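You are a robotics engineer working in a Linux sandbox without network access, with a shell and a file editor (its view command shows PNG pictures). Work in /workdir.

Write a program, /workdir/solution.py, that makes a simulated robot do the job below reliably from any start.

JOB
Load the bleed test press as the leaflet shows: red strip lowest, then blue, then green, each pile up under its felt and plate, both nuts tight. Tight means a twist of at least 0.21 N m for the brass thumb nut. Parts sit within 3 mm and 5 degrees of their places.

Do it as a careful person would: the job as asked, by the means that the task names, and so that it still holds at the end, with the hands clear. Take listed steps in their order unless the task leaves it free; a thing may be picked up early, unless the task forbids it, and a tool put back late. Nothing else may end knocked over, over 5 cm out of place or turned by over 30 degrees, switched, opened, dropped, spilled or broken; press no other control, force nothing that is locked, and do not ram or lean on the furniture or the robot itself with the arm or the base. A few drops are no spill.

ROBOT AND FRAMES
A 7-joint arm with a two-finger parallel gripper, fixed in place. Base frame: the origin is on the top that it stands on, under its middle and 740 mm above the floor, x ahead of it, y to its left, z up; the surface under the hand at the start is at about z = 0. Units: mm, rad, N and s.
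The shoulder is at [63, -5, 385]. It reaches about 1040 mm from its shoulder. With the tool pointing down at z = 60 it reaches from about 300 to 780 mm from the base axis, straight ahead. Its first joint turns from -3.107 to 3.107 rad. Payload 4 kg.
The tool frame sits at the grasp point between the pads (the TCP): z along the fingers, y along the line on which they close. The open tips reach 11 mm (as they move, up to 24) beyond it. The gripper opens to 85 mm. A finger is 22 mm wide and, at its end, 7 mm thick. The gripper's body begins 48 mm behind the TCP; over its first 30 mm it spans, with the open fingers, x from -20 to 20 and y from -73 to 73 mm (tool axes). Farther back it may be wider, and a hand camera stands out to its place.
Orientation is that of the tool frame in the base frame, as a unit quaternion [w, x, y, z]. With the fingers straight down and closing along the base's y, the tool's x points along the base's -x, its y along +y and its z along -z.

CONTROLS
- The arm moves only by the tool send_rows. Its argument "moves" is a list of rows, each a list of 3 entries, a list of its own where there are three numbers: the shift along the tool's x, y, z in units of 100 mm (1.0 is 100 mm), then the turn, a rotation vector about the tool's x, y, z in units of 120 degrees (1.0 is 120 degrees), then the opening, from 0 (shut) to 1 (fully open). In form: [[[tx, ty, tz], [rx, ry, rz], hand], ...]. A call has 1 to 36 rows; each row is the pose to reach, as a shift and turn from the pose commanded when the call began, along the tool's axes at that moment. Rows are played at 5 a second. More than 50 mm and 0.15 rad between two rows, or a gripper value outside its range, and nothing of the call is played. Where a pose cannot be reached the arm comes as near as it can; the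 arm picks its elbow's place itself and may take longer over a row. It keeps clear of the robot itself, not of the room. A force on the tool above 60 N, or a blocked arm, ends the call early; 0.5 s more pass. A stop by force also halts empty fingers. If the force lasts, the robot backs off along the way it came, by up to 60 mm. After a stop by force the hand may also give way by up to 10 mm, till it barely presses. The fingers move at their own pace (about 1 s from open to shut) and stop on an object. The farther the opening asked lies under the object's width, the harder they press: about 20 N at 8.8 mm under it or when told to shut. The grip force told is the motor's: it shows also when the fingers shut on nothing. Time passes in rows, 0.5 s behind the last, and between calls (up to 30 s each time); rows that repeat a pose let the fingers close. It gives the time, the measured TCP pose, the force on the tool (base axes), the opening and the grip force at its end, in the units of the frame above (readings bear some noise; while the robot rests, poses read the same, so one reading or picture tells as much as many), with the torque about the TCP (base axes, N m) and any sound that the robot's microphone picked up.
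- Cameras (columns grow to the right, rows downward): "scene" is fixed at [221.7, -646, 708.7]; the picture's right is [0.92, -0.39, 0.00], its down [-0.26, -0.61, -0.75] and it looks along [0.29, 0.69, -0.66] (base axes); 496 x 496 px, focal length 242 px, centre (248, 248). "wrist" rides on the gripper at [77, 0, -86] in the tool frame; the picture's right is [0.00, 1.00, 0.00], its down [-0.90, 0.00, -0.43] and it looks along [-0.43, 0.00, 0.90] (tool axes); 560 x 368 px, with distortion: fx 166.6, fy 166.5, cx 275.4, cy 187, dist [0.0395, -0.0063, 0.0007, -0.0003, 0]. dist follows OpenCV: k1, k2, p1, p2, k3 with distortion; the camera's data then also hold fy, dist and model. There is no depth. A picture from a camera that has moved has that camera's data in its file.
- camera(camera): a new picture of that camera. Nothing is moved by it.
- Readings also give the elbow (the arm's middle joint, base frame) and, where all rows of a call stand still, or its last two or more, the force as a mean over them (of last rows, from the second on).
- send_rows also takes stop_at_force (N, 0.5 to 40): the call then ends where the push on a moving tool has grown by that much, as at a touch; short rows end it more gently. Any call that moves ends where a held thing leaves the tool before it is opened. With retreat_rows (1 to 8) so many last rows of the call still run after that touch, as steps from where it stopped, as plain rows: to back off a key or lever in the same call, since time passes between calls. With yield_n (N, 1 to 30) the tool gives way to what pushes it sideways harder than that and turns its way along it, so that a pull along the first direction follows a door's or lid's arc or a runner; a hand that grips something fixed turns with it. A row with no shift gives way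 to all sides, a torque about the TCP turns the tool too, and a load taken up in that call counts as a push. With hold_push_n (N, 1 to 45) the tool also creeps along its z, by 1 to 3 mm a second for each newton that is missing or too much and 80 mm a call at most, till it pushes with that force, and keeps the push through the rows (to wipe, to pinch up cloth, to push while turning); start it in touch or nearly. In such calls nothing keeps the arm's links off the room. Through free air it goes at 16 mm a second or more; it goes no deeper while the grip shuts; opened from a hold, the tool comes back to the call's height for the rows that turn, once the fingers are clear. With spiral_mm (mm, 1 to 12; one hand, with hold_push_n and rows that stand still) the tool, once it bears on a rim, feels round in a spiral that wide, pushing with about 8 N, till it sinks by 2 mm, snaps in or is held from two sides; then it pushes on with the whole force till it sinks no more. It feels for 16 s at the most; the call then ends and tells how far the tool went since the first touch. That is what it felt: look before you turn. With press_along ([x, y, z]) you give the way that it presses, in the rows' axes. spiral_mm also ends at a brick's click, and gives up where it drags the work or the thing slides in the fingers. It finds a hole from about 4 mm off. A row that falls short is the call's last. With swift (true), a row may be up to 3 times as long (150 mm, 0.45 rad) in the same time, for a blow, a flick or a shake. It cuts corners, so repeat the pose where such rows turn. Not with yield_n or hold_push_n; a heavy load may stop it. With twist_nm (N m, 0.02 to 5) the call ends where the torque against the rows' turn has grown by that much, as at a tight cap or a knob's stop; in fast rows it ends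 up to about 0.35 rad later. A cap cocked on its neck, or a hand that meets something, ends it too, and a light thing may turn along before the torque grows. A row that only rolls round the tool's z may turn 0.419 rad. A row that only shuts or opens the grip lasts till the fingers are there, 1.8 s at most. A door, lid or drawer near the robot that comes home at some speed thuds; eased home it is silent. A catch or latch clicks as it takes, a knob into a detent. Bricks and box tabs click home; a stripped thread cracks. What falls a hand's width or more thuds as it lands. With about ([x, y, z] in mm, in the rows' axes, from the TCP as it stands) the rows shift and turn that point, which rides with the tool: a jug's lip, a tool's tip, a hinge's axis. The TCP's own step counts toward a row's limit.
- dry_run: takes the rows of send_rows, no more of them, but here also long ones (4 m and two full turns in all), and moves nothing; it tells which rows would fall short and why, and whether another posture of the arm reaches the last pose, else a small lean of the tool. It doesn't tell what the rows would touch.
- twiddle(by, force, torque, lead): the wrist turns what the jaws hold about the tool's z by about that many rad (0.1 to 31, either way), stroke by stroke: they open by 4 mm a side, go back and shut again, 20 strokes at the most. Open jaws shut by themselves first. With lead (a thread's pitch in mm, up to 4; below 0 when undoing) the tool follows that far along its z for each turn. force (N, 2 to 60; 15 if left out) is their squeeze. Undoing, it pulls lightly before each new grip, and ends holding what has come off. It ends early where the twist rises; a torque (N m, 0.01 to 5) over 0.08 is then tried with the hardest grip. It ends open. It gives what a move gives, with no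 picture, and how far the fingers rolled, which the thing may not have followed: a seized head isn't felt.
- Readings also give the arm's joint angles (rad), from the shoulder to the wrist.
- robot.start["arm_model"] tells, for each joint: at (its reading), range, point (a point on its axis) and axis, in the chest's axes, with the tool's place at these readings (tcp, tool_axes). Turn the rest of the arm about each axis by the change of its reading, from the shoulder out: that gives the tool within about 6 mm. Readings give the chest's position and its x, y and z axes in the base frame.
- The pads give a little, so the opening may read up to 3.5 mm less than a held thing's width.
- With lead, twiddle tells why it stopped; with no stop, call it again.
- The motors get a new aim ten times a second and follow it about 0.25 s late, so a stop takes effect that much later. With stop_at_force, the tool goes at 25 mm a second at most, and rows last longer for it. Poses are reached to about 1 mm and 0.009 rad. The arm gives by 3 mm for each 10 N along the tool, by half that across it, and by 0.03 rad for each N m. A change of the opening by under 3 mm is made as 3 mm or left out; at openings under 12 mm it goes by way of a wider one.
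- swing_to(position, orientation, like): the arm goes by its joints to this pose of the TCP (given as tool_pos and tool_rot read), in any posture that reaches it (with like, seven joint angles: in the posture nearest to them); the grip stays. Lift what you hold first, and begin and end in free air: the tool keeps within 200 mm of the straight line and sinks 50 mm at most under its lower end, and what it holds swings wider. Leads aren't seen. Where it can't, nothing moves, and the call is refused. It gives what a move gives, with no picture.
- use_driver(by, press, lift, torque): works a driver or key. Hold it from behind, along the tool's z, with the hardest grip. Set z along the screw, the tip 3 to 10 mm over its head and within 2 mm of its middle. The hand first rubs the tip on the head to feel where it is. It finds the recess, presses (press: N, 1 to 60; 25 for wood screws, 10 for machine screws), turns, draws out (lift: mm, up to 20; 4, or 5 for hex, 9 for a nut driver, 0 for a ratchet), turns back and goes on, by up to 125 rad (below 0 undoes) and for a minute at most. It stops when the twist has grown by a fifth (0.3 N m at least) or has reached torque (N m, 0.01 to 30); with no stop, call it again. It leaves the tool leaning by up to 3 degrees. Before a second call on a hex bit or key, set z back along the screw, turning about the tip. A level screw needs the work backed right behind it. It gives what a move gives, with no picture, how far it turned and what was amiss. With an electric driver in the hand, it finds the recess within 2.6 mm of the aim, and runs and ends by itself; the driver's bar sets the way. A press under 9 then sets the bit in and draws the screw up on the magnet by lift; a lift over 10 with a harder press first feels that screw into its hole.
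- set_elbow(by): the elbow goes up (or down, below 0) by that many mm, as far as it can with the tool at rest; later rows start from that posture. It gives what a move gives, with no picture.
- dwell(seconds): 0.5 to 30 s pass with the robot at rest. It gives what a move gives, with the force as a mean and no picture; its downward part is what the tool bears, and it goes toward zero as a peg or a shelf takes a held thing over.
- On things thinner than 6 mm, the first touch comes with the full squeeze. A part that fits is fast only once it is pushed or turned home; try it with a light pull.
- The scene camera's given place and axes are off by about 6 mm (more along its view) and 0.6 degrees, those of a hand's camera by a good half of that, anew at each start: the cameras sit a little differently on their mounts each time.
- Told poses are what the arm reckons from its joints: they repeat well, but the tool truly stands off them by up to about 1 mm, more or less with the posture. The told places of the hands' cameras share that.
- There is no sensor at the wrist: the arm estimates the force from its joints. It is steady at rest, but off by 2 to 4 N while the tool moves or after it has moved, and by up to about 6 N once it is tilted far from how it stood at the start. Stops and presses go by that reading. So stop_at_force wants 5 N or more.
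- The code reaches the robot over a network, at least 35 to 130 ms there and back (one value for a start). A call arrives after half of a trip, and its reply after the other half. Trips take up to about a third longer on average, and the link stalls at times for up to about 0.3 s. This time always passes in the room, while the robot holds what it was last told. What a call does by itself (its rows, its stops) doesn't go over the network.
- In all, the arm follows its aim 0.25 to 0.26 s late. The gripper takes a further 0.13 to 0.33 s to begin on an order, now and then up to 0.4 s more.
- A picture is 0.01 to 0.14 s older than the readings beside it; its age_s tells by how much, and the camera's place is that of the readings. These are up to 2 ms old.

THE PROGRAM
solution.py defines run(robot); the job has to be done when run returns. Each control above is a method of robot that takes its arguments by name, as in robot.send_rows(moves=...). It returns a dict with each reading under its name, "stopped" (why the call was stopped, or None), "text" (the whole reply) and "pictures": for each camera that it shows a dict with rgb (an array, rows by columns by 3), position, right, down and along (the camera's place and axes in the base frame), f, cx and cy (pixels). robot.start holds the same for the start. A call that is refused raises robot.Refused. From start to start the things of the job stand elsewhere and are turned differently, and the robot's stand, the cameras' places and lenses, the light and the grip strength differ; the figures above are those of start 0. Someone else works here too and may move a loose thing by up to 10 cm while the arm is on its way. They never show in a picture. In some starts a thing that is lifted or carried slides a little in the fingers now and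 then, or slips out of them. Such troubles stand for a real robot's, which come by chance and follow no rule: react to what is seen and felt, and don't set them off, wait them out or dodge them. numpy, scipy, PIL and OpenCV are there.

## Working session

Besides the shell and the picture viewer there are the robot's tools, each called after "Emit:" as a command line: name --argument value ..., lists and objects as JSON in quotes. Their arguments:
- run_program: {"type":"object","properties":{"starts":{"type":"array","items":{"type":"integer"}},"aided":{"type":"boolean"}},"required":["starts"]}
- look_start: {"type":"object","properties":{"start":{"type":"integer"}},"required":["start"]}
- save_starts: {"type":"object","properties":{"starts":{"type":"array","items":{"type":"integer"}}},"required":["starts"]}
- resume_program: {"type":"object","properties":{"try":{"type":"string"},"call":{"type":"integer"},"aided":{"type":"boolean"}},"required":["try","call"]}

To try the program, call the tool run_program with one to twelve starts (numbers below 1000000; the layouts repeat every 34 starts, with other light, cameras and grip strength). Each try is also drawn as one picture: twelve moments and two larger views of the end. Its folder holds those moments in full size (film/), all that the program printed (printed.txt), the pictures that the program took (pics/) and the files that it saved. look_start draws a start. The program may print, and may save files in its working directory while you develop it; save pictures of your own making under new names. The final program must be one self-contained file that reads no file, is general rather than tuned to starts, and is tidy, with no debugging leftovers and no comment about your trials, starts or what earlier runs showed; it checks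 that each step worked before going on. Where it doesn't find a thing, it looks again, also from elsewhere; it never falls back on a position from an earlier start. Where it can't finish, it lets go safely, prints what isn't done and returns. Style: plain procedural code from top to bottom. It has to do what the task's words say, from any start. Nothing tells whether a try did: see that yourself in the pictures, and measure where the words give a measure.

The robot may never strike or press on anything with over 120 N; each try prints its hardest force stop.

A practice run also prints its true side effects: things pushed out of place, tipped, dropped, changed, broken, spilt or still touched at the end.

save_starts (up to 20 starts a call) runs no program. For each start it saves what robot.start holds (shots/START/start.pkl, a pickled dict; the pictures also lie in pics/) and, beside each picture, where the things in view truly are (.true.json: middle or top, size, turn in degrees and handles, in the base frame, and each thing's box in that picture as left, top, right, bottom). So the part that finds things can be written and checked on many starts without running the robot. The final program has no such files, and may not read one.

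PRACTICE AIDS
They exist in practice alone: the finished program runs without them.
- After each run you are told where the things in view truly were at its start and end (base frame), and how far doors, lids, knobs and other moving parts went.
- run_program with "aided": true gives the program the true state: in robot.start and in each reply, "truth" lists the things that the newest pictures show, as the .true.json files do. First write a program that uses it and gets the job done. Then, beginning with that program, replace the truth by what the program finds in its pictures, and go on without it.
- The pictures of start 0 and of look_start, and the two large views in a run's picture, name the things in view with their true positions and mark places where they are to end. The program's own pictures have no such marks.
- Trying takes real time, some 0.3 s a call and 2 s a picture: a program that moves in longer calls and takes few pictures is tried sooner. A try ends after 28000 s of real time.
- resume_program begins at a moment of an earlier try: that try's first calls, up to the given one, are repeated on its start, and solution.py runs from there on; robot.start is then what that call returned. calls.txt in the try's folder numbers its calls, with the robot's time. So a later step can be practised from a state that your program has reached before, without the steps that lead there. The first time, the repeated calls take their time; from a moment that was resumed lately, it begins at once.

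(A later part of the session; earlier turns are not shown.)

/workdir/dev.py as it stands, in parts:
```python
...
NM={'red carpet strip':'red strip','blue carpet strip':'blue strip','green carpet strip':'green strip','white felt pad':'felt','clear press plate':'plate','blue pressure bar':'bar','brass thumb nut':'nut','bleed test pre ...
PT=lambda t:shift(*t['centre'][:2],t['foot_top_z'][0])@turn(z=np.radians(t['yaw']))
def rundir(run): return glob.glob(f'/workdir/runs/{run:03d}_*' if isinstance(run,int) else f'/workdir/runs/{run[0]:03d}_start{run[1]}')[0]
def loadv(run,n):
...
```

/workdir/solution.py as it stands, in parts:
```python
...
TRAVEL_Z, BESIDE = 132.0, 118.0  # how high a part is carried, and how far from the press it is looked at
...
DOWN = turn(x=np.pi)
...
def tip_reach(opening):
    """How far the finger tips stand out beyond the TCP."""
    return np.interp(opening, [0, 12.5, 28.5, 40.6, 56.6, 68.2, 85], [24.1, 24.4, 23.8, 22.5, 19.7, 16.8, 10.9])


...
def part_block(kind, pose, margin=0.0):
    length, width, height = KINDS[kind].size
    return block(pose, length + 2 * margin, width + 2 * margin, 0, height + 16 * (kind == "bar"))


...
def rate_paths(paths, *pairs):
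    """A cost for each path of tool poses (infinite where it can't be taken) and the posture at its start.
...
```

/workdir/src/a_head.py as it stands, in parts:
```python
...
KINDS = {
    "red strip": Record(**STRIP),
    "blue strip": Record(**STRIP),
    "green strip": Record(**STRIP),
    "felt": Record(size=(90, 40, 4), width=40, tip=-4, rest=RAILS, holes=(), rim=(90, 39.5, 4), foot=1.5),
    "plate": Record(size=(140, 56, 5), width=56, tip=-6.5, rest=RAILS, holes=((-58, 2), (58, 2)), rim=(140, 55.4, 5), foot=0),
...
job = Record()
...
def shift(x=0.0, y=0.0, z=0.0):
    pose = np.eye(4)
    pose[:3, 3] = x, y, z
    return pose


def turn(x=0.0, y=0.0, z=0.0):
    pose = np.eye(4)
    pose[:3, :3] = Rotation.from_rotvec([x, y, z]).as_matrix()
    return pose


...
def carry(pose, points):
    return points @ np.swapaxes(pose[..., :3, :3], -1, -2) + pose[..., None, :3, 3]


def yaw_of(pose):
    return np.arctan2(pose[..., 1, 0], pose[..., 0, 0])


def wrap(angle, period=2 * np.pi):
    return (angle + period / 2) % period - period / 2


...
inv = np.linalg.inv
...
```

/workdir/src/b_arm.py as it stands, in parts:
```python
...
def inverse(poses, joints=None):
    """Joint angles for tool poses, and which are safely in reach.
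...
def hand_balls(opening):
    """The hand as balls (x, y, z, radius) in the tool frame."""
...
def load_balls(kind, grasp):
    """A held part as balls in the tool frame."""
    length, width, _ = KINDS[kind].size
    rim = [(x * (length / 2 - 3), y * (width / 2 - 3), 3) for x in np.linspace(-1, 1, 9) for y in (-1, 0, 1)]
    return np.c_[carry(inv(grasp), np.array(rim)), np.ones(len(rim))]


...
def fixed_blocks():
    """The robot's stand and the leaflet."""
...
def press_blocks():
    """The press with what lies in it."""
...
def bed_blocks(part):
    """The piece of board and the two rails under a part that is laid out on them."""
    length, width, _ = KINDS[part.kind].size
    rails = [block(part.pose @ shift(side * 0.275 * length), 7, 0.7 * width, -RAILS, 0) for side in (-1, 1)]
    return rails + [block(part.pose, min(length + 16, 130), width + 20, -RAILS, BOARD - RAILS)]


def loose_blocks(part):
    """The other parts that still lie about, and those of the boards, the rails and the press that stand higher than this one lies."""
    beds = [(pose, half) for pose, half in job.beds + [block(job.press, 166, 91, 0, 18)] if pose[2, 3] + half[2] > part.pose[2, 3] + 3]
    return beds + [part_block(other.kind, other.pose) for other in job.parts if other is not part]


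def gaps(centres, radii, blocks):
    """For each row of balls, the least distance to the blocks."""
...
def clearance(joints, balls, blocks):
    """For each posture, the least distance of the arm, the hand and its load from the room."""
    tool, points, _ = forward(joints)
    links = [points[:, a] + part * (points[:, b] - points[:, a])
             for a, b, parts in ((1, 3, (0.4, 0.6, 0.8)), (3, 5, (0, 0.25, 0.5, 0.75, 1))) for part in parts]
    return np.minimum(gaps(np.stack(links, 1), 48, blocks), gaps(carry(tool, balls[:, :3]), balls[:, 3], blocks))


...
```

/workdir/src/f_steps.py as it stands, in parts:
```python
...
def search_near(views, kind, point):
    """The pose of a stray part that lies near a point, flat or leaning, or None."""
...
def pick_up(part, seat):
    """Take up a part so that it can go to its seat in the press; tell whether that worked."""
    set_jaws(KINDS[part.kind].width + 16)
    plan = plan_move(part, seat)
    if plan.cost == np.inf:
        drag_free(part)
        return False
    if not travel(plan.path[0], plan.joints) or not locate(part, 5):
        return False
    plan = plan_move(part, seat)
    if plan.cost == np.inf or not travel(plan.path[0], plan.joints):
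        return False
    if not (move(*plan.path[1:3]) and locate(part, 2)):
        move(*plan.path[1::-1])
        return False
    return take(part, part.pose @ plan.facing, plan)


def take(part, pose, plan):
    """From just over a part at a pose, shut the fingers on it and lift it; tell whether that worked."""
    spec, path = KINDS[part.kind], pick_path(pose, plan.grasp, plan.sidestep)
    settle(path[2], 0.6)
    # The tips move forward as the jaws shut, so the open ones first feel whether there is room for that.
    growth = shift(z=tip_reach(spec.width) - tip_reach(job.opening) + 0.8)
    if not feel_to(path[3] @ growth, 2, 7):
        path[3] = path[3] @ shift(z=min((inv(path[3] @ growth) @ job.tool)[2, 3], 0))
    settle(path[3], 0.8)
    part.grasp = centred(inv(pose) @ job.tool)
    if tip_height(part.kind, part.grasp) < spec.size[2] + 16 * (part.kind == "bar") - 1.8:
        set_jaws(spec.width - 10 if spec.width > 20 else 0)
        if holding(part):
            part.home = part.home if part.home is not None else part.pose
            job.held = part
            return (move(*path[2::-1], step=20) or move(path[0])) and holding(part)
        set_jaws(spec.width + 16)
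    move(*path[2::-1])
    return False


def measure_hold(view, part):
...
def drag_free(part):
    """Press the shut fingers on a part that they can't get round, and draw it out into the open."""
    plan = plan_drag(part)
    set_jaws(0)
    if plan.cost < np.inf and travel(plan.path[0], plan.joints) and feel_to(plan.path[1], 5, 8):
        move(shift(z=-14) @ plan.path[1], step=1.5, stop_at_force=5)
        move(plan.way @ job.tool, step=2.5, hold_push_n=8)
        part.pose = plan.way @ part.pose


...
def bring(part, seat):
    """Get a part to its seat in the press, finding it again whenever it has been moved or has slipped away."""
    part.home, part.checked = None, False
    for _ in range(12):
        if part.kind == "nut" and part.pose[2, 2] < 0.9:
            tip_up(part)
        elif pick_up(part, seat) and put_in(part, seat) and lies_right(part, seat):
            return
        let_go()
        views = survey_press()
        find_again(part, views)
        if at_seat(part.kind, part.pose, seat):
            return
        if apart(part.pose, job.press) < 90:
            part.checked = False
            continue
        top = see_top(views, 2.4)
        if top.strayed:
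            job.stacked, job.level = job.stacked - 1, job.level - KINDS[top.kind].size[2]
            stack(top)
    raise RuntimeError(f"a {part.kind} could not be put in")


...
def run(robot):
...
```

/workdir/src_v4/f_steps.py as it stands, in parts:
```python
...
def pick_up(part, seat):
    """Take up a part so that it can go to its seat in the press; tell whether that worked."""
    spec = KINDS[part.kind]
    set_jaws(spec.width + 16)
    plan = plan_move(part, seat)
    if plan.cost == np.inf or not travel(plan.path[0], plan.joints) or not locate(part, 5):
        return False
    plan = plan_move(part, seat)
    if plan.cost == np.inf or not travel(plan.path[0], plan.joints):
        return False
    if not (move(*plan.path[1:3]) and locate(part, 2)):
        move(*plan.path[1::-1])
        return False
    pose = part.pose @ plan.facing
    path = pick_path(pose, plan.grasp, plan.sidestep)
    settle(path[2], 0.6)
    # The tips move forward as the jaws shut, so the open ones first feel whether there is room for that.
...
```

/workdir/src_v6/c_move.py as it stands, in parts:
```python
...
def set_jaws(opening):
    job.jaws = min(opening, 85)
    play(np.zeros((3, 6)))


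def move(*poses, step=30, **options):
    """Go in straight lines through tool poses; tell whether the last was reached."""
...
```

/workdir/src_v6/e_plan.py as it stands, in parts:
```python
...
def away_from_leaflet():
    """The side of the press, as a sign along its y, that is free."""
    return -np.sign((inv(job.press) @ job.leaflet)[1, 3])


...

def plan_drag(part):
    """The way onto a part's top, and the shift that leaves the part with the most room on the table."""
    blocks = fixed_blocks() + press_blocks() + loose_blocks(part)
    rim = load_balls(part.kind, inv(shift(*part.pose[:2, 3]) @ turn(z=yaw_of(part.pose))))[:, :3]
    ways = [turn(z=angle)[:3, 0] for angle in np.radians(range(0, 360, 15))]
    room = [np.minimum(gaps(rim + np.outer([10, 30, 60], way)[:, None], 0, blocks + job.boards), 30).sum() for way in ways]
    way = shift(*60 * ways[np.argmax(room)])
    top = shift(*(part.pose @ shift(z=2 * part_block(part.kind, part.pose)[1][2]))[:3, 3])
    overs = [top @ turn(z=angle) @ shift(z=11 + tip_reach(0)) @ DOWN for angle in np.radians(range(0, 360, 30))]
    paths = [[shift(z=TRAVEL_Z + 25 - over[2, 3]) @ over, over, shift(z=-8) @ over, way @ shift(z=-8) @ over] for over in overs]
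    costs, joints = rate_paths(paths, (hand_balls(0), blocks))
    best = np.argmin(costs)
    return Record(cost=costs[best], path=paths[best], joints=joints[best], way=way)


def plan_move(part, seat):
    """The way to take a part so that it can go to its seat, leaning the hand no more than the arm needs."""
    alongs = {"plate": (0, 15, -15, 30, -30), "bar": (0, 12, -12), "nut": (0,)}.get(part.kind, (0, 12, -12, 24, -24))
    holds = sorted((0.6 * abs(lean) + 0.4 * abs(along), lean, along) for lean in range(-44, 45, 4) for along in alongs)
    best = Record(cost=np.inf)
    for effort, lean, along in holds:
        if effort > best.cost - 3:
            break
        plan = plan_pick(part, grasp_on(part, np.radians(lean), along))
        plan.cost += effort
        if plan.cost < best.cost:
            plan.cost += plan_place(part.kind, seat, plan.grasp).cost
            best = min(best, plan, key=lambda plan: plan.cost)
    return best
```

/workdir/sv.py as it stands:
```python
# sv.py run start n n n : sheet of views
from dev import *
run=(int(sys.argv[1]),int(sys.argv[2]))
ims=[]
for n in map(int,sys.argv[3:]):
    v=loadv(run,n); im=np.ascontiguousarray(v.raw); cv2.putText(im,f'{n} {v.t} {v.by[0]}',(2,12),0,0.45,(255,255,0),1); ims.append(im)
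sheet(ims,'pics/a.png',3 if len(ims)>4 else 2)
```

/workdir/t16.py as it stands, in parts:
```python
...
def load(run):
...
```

```bash
cd /workdir && python3 - <<'E'
def sub(f,a,b):
    s=open(f).read(); assert s.count(a)==1,(f,a,s.count(a)); open(f,'w').write(s.replace(a,b))
s=open('src/e_plan.py').read()
a=s.index('def plan_drag'); b=s.index('    top = shift(*(part.pose')
s=s[:a]+'''def plan_drag(part):
    """The way onto a part's top, and the shift that gives the fingers room beside the part without running it into anything."""
    lowest = load_balls(part.kind, inv(part.pose))[:, 2].min() - 3
    flat = shift(*part.pose[:2, 3], max(lowest, 0)) @ turn(z=yaw_of(part.pose))
    blocks = fixed_blocks() + press_blocks() + loose_blocks(Record(pose=flat))
    rim = load_balls(part.kind, inv(flat))[:, :3]
    fingers = carry(flat, np.array([(x, y * (KINDS[part.kind].width / 2 + 10), 3) for x in (-8, 8) for y in (-1, 1)]))
    ways = np.array([length * turn(z=angle)[:3, 0] for length in (45, 75) for angle in np.radians(range(0, 360, 15))])
    free = np.mean([np.minimum(gaps(rim + share * ways[:, None], 0, blocks), 6) for share in np.linspace(0.2, 1, 5)], 0)
    room = np.minimum(gaps(fingers + ways[:, None], 0, blocks), 22)
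    way = shift(*ways[np.argmax(4 * free + room - 0.03 * np.linalg.norm(flat[:3, 3] + ways - job.centre, axis=1))])
'''+s[b:]
open('src/e_plan.py','w').write(s)
sub('src/f_steps.py','''    set_jaws(KINDS[part.kind].width + 16)
    plan = plan_move(part, seat)
    if plan.cost == np.inf:
        drag_free(part)
''','''    spec = KINDS[part.kind]
    set_jaws(spec.width + 16)
    plan = plan_move(part, seat)
    lower_finger = part.pose[2, 3] + spec.size[2] - 1.8 - abs(part.pose[2, 1]) * (spec.width / 2 + 15)
    if plan.cost == np.inf or lower_finger < -1 or part.misses > 2 * (part.pose[2, 3] > 15):
        drag_free(part)
''')
sub('src/f_steps.py','''        set_jaws(spec.width + 16)
    move(*path[2::-1])
    return False
''','''        set_jaws(spec.width + 16)
    part.misses += 1
    move(*path[2::-1])
    return False
''')
sub('src/f_steps.py','''    plan = plan_drag(part)
    set_jaws(0)
''','''    plan, part.misses = plan_drag(part), 0
    set_jaws(0)
''')
sub('src/f_steps.py','''    part.home, part.checked = None, False
    for _ in range(12):''','''    part.home, part.checked, part.misses = None, False, 0
    for _ in range(15):''')
E
cat > t43.py <<'E'
# replay search_near + planning on the stray benchmark cases
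from dev import *
import multiprocessing as mp, dev
cases=[c for c in pickle.load(open('strays.pkl','rb')) if c.run[0]==28 and c.far<130 and c.t['centre'][2]<30 and (c.t['centre'][2]<15 or c.t['tilt']%180)]
seen=set();C=[]
for c in cases:
    k=(c.run,tuple(c.t['centre']))
    if k not in seen: seen.add(k);C.append(c)
def work(c):
    first=[n for n in range(9,20) if pickle.load(open(rundir(c.run)+f'/v{n:03d}.pkl','rb'))['job']['parts']][0]
    loadv(c.run,first); P=job.parts+[]
    red=[t for t in loadv(c.run,0).truth if NM.get(t['name'])=='red strip']
    if red: P=P+[Record(kind='red strip',pose=PT(red[0]))]
    beds=[b for p in P if KINDS[p.kind].rest for b in bed_blocks(p)]
    vs=[loadv(c.run,n) for n in c.ns]; job.beds=beds
    p=search_near(vs,c.kind,c.point)
    h='%s %d %s %s t%d: '%(c.run,c.ns[0],c.kind,c.t['centre'],c.t['tilt'])
    if p is None: return h+'none'
    cen=(p@shift(z=KINDS[c.kind].size[2]/2))[:3,3]; part=Record(kind=c.kind,pose=p); spec=KINDS[c.kind]
    plan=plan_move(part,shift(z=job.level)); lf=p[2,3]+spec.size[2]-1.8-abs(p[2,1])*(spec.width/2+15)
    h+='err %.1f z%.0f roll %.0f rel %s y%.0f cost %.0f lf %.1f'%(np.linalg.norm(cen-c.t['centre']),p[2,3],np.degrees(np.arcsin(p[2,1])),np.round((inv(job.press)@p)[:2,3]*[1,away_from_leaflet()]),np.degrees(wrap(yaw_of(inv(job.press)@p),np.pi)),plan.cost,lf)
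    d=plan_drag(part); h+=' drag %.0f %s'%(d.cost,np.round((job.press[:3,:3].T@d.way[:3,3])[:2]*[1,away_from_leaflet()]))
    return h
if __name__=='__main__':
    for l in mp.Pool(2).imap(work,C): print(l,flush=True)
E
time python3 t43.py
```

```text
(28, 34) 17 felt [430.0, 97.0, 2.0] t0: err 1.9 z0 roll 0 rel [  0. 104.] y1 cost 0 lf 2.2 drag 0 [45.  0.]
(28, 36) 13 red strip [431.0, 155.0, 6.0] t0: err 0.8 z0 roll 0 rel [ 1. 94.] y0 cost 8 lf 9.2 drag 0 [43. 12.]
(28, 36) 31 plate [432.0, 131.0, 3.0] t0: err 1.5 z0 roll 0 rel [  3. 119.] y2 cost 0 lf 3.2 drag 0 [32. 32.]
(28, 36) 44 blue strip [431.0, 182.0, 6.0] t0: err 0.6 z0 roll 0 rel [ 1. 68.] y-5 cost inf lf 9.2 drag 0 [32. 32.]
(28, 36) 52 blue strip [445.0, 135.0, 6.0] t0: err 0.9 z0 roll 0 rel [ 14. 114.] y-5 cost 1 lf 9.2 drag 0 [ 43. -12.]
(28, 36) 104 felt [429.0, 158.0, 2.0] t0: err 0.8 z0 roll 0 rel [-1. 92.] y-1 cost inf lf 2.2 drag 0 [43. 12.]
(28, 38) 21 plate [289.0, 441.0, 3.0] t180: err 0.9 z0 roll 0 rel [11. 89.] y13 cost 21 lf 3.2 drag 0 [-39.  23.]
(28, 38) 57 green strip [317.0, 429.0, 6.0] t0: err 0.9 z0 roll 0 rel [ -1. 117.] y-2 cost 1 lf 9.2 drag 0 [ 43. -12.]
(28, 38) 71 felt [274.0, 428.0, 2.0] t180: err 1.0 z0 roll 0 rel [-2. 74.] y-1 cost inf lf 2.2 drag 0 [32. 32.]
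(28, 38) 75 felt [327.0, 430.0, 2.0] t180: err 1.6 z0 roll 0 rel [ -0. 127.] y-1 cost 1 lf 2.2 drag 0 [ 39. -23.]
(28, 40) 17 felt [429.0, -158.0, 12.0] t30: err 0.7 z10 roll 28 rel [-0. 56.] y-0 cost 12 lf -4.8 drag 10 [38. 65.]
(28, 42) 17 felt [519.0, 336.0, 2.0] t0: err 0.8 z0 roll 0 rel [-0. 87.] y-3 cost 11 lf 2.2 drag 0 [43. 12.]
(28, 42) 31 plate [520.0, 340.0, 3.0] t0: err 0.6 z0 roll 0 rel [-0. 91.] y1 cost 16 lf 3.2 drag 0 [39. 22.]
(28, 42) 48 felt [518.0, 314.0, 2.0] t180: err 1.3 z1 roll -5 rel [-2. 64.] y-1 cost inf lf 0.4 drag 2 [22. 39.]
(28, 42) 62 felt [545.0, 360.0, 2.0] t180: err 0.6 z0 roll 0 rel [ 25. 111.] y-1 cost 1 lf 2.2 drag 0 [-43. -12.]
(28, 44) 43 felt [383.0, 128.0, 11.0] t19: err 0.4 z9 roll 19 rel [ 3. 72.] y-5 cost inf lf 0.1 drag 0 [65. 38.]
(28, 44) 51 felt [395.0, 127.0, 2.0] t0: err 0.7 z0 roll 0 rel [14. 73.] y-11 cost inf lf 2.2 drag 0 [65. 38.]
(28, 44) 59 felt [432.0, 105.0, 2.0] t0: err 1.7 z2 roll -6 rel [53. 95.] y-11 cost 3 lf 0.2 drag 0 [-32.  32.]
(28, 46) 21 felt [1.0, -381.0, 17.0] t8: err 1.0 z16 roll -0 rel [250. -20.] y4 cost 9 lf 18.1 drag 9 [-39.  23.]
(28, 46) 42 felt [4.0, -441.0, 18.0] t21: err 1.1 z17 roll 21 rel [205. -60.] y5 cost 1 lf 6.6 drag 6 [-65.  38.]
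(28, 46) 52 felt [-2.0, -413.0, 10.0] t0: err 1.0 z8 roll 0 rel [229. -44.] y10 cost 11 lf 10.2 drag 2 [45. -0.]
(28, 48) 23 plate [425.0, 135.0, 12.0] t159: err 1.1 z11 roll 21 rel [-4. 64.] y-0 cost 12 lf -1.8 drag 0 [53. 53.]
(28, 48) 52 felt [542.0, 122.0, 24.0] t29: err 0.8 z22 roll 1 rel [114.  78.] y0 cost 16 lf 23.8 drag 13 [-38.  65.]
(28, 48) 62 felt [539.0, 119.0, 23.0] t27: err 0.6 z22 roll 2 rel [110.  81.] y7 cost 5 lf 22.6 drag 7 [-38.  65.]
(28, 48) 95 plate [428.0, 124.0, 3.0] t0: err 0.8 z0 roll 0 rel [-2. 76.] y3 cost inf lf 3.2 drag 0 [32. 32.]
(28, 48) 103 plate [378.0, 95.0, 3.0] t0: err 1.0 z0 roll 0 rel [-51. 105.] y3 cost 6 lf 3.2 drag 0 [75.  0.]
(28, 48) 120 felt [431.0, 130.0, 2.0] t0: err 0.1 z0 roll 0 rel [ 1. 70.] y1 cost inf lf 2.2 drag 2 [32. 32.]
(28, 48) 128 felt [474.0, 105.0, 2.0] t0: err 0.6 z0 roll 0 rel [44. 95.] y1 cost 16 lf 2.2 drag 0 [39. 23.]
(28, 48) 153 felt [456.0, 99.0, 2.0] t0: err 1.5 z1 roll 6 rel [ 26. 100.] y-1 cost 0 lf 0.0 drag 0 [43. 12.]
(28, 50) 38 plate [424.0, 140.0, 13.0] t23: err 1.5 z11 roll 22 rel [-6. 60.] y0 cost inf lf -2.6 drag 6 [-37.  65.]
(28, 50) 46 plate [469.0, 127.0, 3.0] t0: err 1.9 z0 roll 0 rel [40. 73.] y-0 cost inf lf 3.2 drag 3 [75. -0.]
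(28, 50) 54 plate [411.0, 127.0, 3.0] t0: err 1.3 z0 roll 0 rel [-19.  74.] y0 cost inf lf 3.2 drag 1 [-65.  37.]
(28, 50) 62 plate [352.0, 126.0, 3.0] t0: err 1.5 z0 roll 0 rel [-79.  75.] y0 cost 12 lf 3.2 drag 0 [-12.  43.]
(28, 50) 103 plate [450.0, 118.0, 11.0] t162: err 1.2 z9 roll 21 rel [20. 83.] y-9 cost inf lf -3.1 drag inf [-32.  32.]
(28, 50) 116 plate [503.0, 120.0, 3.0] t180: err 1.4 z0 roll 0 rel [73. 80.] y-8 cost 12 lf 3.2 drag 1 [39. 22.]
(28, 50) 150 felt [426.0, 269.0, 8.0] t164: none
(28, 50) 192 felt [405.0, 267.0, 8.0] t163: err 2.4 z8 roll 0 rel [-25. -67.] y-0 cost inf lf 10.2 drag 9 [-75.   0.]
(28, 50) 200 felt [378.0, 271.0, 8.0] t163: err 0.5 z6 roll 19 rel [-52. -73.] y-3 cost inf lf -3.2 drag 0 [-75.  -0.]
(28, 52) 13 red strip [509.0, 101.0, 6.0] t180: none
(28, 54) 25 plate [201.0, -280.0, 20.0] t1: err 0.8 z17 roll 0 rel [150.  -1.] y3 cost 13 lf 20.2 drag 0 [-12. -43.]
(28, 54) 48 felt [129.0, -428.0, 11.0] t28: err 0.9 z10 roll 28 rel [ 2. 72.] y-1 cost inf lf -4.2 drag 9 [-65.  37.]
(28, 54) 56 felt [129.0, -444.0, 10.0] t24: err 0.4 z8 roll 24 rel [-14.  72.] y-6 cost inf lf -3.6 drag 0 [-65.  37.]
(28, 54) 64 felt [121.0, -476.0, 2.0] t0: err 1.0 z0 roll 0 rel [-46.  79.] y-9 cost 61 lf 2.2 drag 0 [-12.  43.]
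(28, 66) 13 red strip [430.0, 144.0, 6.0] t0: err 0.8 z0 roll 0 rel [ -1. 106.] y-0 cost 8 lf 9.2 drag 0 [45.  0.]
(28, 66) 34 blue strip [463.0, 152.0, 6.0] t0: err 0.5 z0 roll 0 rel [33. 98.] y3 cost 0 lf 9.2 drag 0 [-45.  -0.]
(28, 66) 64 felt [430.0, 176.0, 2.0] t0: err 0.3 z0 roll 0 rel [ 0. 74.] y0 cost inf lf 2.2 drag 0 [-32.  32.]
(28, 66) 72 felt [475.0, 150.0, 2.0] t0: err 0.5 z0 roll 0 rel [ 45. 100.] y0 cost 9 lf 2.2 drag 0 [-45.  -0.]
real	2m27.829s
user	4m50.325s
sys	0m1.369s
```

```bash
cd /workdir && python3 sv.py 28 50 103 104 105 106 && cat > t44.py <<'E'
from dev import *
run=(28,50)
vs=[loadv(run,n) for n in (103,104,105,106)]; job.beds=[]
p=search_near(vs,'plate',np.array([450,118,0.]))
part=Record(kind='plate',pose=p); print(p)
d=plan_drag(part)
for q in d.path:
    j,a=inverse(q[None]); print(q[:3,3],a,[np.round(clearance(j,hand_balls(0),[b])[0]) for b in fixed_blocks()+press_blocks()+loose_blocks(part)])
print([(x.kind,x.pose[:3,3]) for x in job.parts])
E
python3 t44.py
```

```text
[[ -0.99  -0.14   0.05 450.7 ]
 [  0.15  -0.93   0.34 116.32]
 [ -0.01   0.35   0.94   9.02]
 [  0.     0.     0.     1.  ]]
[450.94 118.04 157.  ] [ True] [np.float64(302.0), np.float64(57.0), np.float64(157.0), np.float64(341.0), np.float64(341.0), np.float64(358.0), np.float64(400.0), np.float64(400.0), np.float64(358.0), np.float64(247.0), np.float64(126.0), np.float64(93.0), np.float64(99.0), np.float64(78.0), np.float64(119.0), np.float64(189.0), np.float64(133.0), np.float64(118.0)]
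[450.94 118.04  48.81] [ True] [np.float64(266.0), np.float64(54.0), np.float64(179.0), np.float64(299.0), np.float64(299.0), np.float64(318.0), np.float64(364.0), np.float64(364.0), np.float64(317.0), np.float64(201.0), np.float64(35.0), np.float64(24.0), np.float64(60.0), np.float64(23.0), np.float64(30.0), np.float64(124.0), np.float64(62.0), np.float64(16.0)]
[450.94 118.04  40.81] [ True] [np.float64(265.0), np.float64(54.0), np.float64(180.0), np.float64(297.0), np.float64(297.0), np.float64(316.0), np.float64(363.0), np.float64(362.0), np.float64(316.0), np.float64(198.0), np.float64(32.0), np.float64(19.0), np.float64(58.0), np.float64(22.0), np.float64(28.0), np.float64(118.0), np.float64(60.0), np.float64(12.0)]
[419.12  86.22  40.81] [ True] [np.float64(233.0), np.float64(55.0), np.float64(184.0), np.float64(260.0), np.float64(260.0), np.float64(283.0), np.float64(331.0), np.float64(320.0), np.float64(275.0), np.float64(230.0), np.float64(61.0), np.float64(43.0), np.float64(49.0), np.float64(66.0), np.float64(54.0), np.float64(146.0), np.float64(58.0), np.float64(1.0)]
[('bar', array([474.51, 301.36,   0.  ])), ('nut', array([494.51,  39.36,   0.  ])), ('nut', array([434.51,  85.36,   0.  ]))]
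```

View /workdir/pics/a.png

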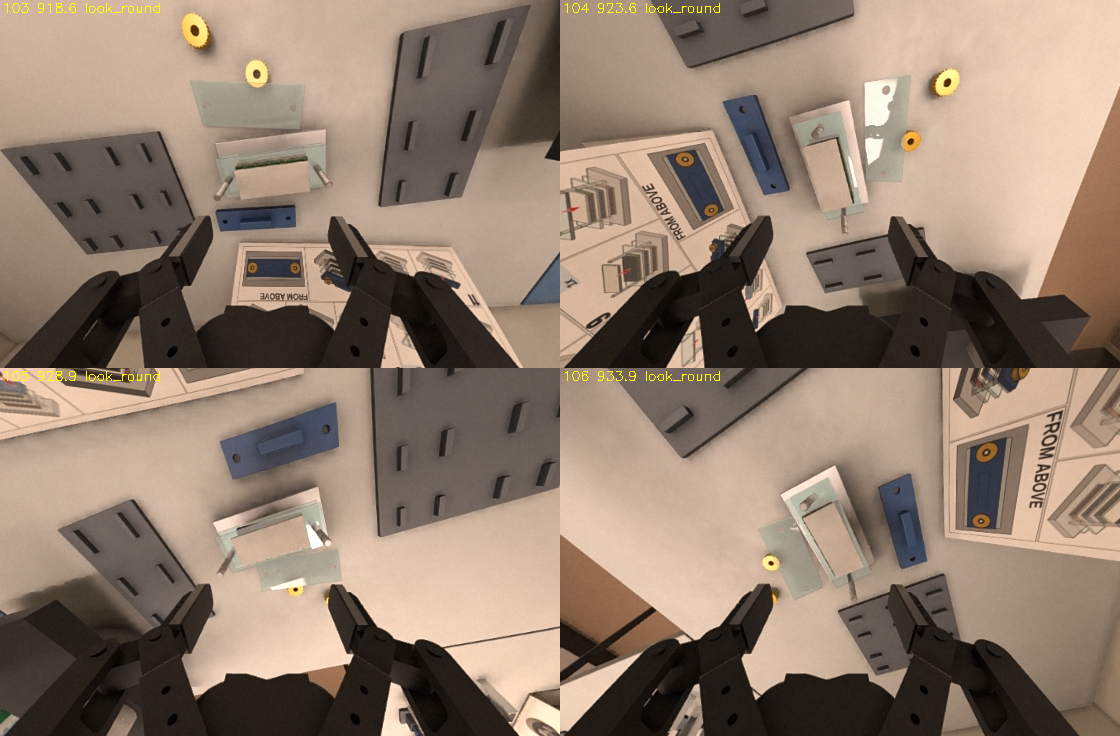

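```bash
cd /workdir && python3 - <<'E'
s=open('src/e_plan.py').read()
a=s.index('    room = np.minimum(gaps(fingers'); b=s.index('def plan_move')
s=s[:a]+'''    room = np.minimum(gaps(fingers + ways[:, None], 0, blocks), 35)
    faults = 0.02 * np.linalg.norm(flat[:3, 3] + ways - job.centre, axis=1) - 4 * free - room
    top = shift(*(part.pose @ shift(z=2 * part_block(part.kind, part.pose)[1][2]))[:3, 3])
    overs = [top @ turn(z=angle) @ shift(z=11 + tip_reach(0)) @ DOWN for angle in np.radians(range(0, 360, 30))]
    options = list(product(np.argsort(faults)[:10], overs))
    paths = [[shift(z=TRAVEL_Z + 25 - over[2, 3]) @ over, over, shift(z=-8) @ over, shift(*ways[k]) @ shift(z=-8) @ over]
             for k, over in options]
    costs, joints = rate_paths(paths, (hand_balls(0), blocks))
    best = np.argmin(costs + [2 * faults[k] for k, _ in options])
    return Record(cost=costs[best], path=paths[best], joints=joints[best], way=shift(*ways[options[best][0]]))


'''+s[b:]
open('src/e_plan.py','w').write(s)
E
python3 t44.py; sed -n '/^def plan_drag/,/^def plan_move/p' src/e_plan.py; ./build.sh && cat x3.py >> solution.py
```

```text
[[ -0.99  -0.14   0.05 450.7 ]
 [  0.15  -0.93   0.34 116.32]
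 [ -0.01   0.35   0.94   9.02]
 [  0.     0.     0.     1.  ]]
[450.94 118.04 157.  ] [ True] [np.float64(303.0), np.float64(57.0), np.float64(157.0), np.float64(338.0), np.float64(338.0), np.float64(362.0), np.float64(402.0), np.float64(389.0), np.float64(349.0), np.float64(250.0), np.float64(125.0), np.float64(91.0), np.float64(98.0), np.float64(80.0), np.float64(118.0), np.float64(188.0), np.float64(133.0), np.float64(118.0)]
[450.94 118.04  48.81] [ True] [np.float64(267.0), np.float64(54.0), np.float64(179.0), np.float64(306.0), np.float64(305.0), np.float64(322.0), np.float64(366.0), np.float64(360.0), np.float64(317.0), np.float64(204.0), np.float64(32.0), np.float64(27.0), np.float64(51.0), np.float64(12.0), np.float64(27.0), np.float64(128.0), np.float64(61.0), np.float64(15.0)]
[450.94 118.04  40.81] [ True] [np.float64(266.0), np.float64(54.0), np.float64(180.0), np.float64(305.0), np.float64(304.0), np.float64(320.0), np.float64(365.0), np.float64(359.0), np.float64(316.0), np.float64(201.0), np.float64(29.0), np.float64(22.0), np.float64(47.0), np.float64(11.0), np.float64(25.0), np.float64(123.0), np.float64(60.0), np.float64(11.0)]
[525.94 118.04  40.81] [ True] [np.float64(340.0), np.float64(56.0), np.float64(189.0), np.float64(375.0), np.float64(375.0), np.float64(384.0), np.float64(397.0), np.float64(393.0), np.float64(378.0), np.float64(195.0), np.float64(31.0), np.float64(36.0), np.float64(105.0), np.float64(34.0), np.float64(26.0), np.float64(120.0), np.float64(56.0), np.float64(68.0)]
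[('bar', array([474.51, 301.36,   0.  ])), ('nut', array([494.51,  39.36,   0.  ])), ('nut', array([434.51,  85.36,   0.  ]))]
def plan_drag(part):
    """The way onto a part's top, and the shift that gives the fingers room beside the part without running it into anything."""
    lowest = load_balls(part.kind, inv(part.pose))[:, 2].min() - 3
    flat = shift(*part.pose[:2, 3], max(lowest, 0)) @ turn(z=yaw_of(part.pose))
    blocks = fixed_blocks() + press_blocks() + loose_blocks(Record(pose=flat))
    rim = load_balls(part.kind, inv(flat))[:, :3]
    fingers = carry(flat, np.array([(x, y * (KINDS[part.kind].width / 2 + 10), 3) for x in (-8, 8) for y in (-1, 1)]))
    ways = np.array([length * turn(z=angle)[:3, 0] for length in (45, 75) for angle in np.radians(range(0, 360, 15))])
    free = np.mean([np.minimum(gaps(rim + share * ways[:, None], 0, blocks), 6) for share in np.linspace(0.2, 1, 5)], 0)
    room = np.minimum(gaps(fingers + ways[:, None], 0, blocks), 35)
    faults = 0.02 * np.linalg.norm(flat[:3, 3] + ways - job.centre, axis=1) - 4 * free - room
    top = shift(*(part.pose @ shift(z=2 * part_block(part.kind, part.pose)[1][2]))[:3, 3])
    overs = [top @ turn(z=angle) @ shift(z=11 + tip_reach(0)) @ DOWN for angle in np.radians(range(0, 360, 30))]
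    options = list(product(np.argsort(faults)[:10], overs))
    paths = [[shift(z=TRAVEL_Z + 25 - over[2, 3]) @ over, over, shift(z=-8) @ over, shift(*ways[k]) @ shift(z=-8) @ over]
             for k, over in options]
    costs, joints = rate_paths(paths, (hand_balls(0), blocks))
    best = np.argmin(costs + [2 * faults[k] for k, _ in options])
    return Record(cost=costs[best], path=paths[best], joints=joints[best], way=shift(*ways[options[best][0]]))


def plan_move(part, seat):
1436 solution.py
```

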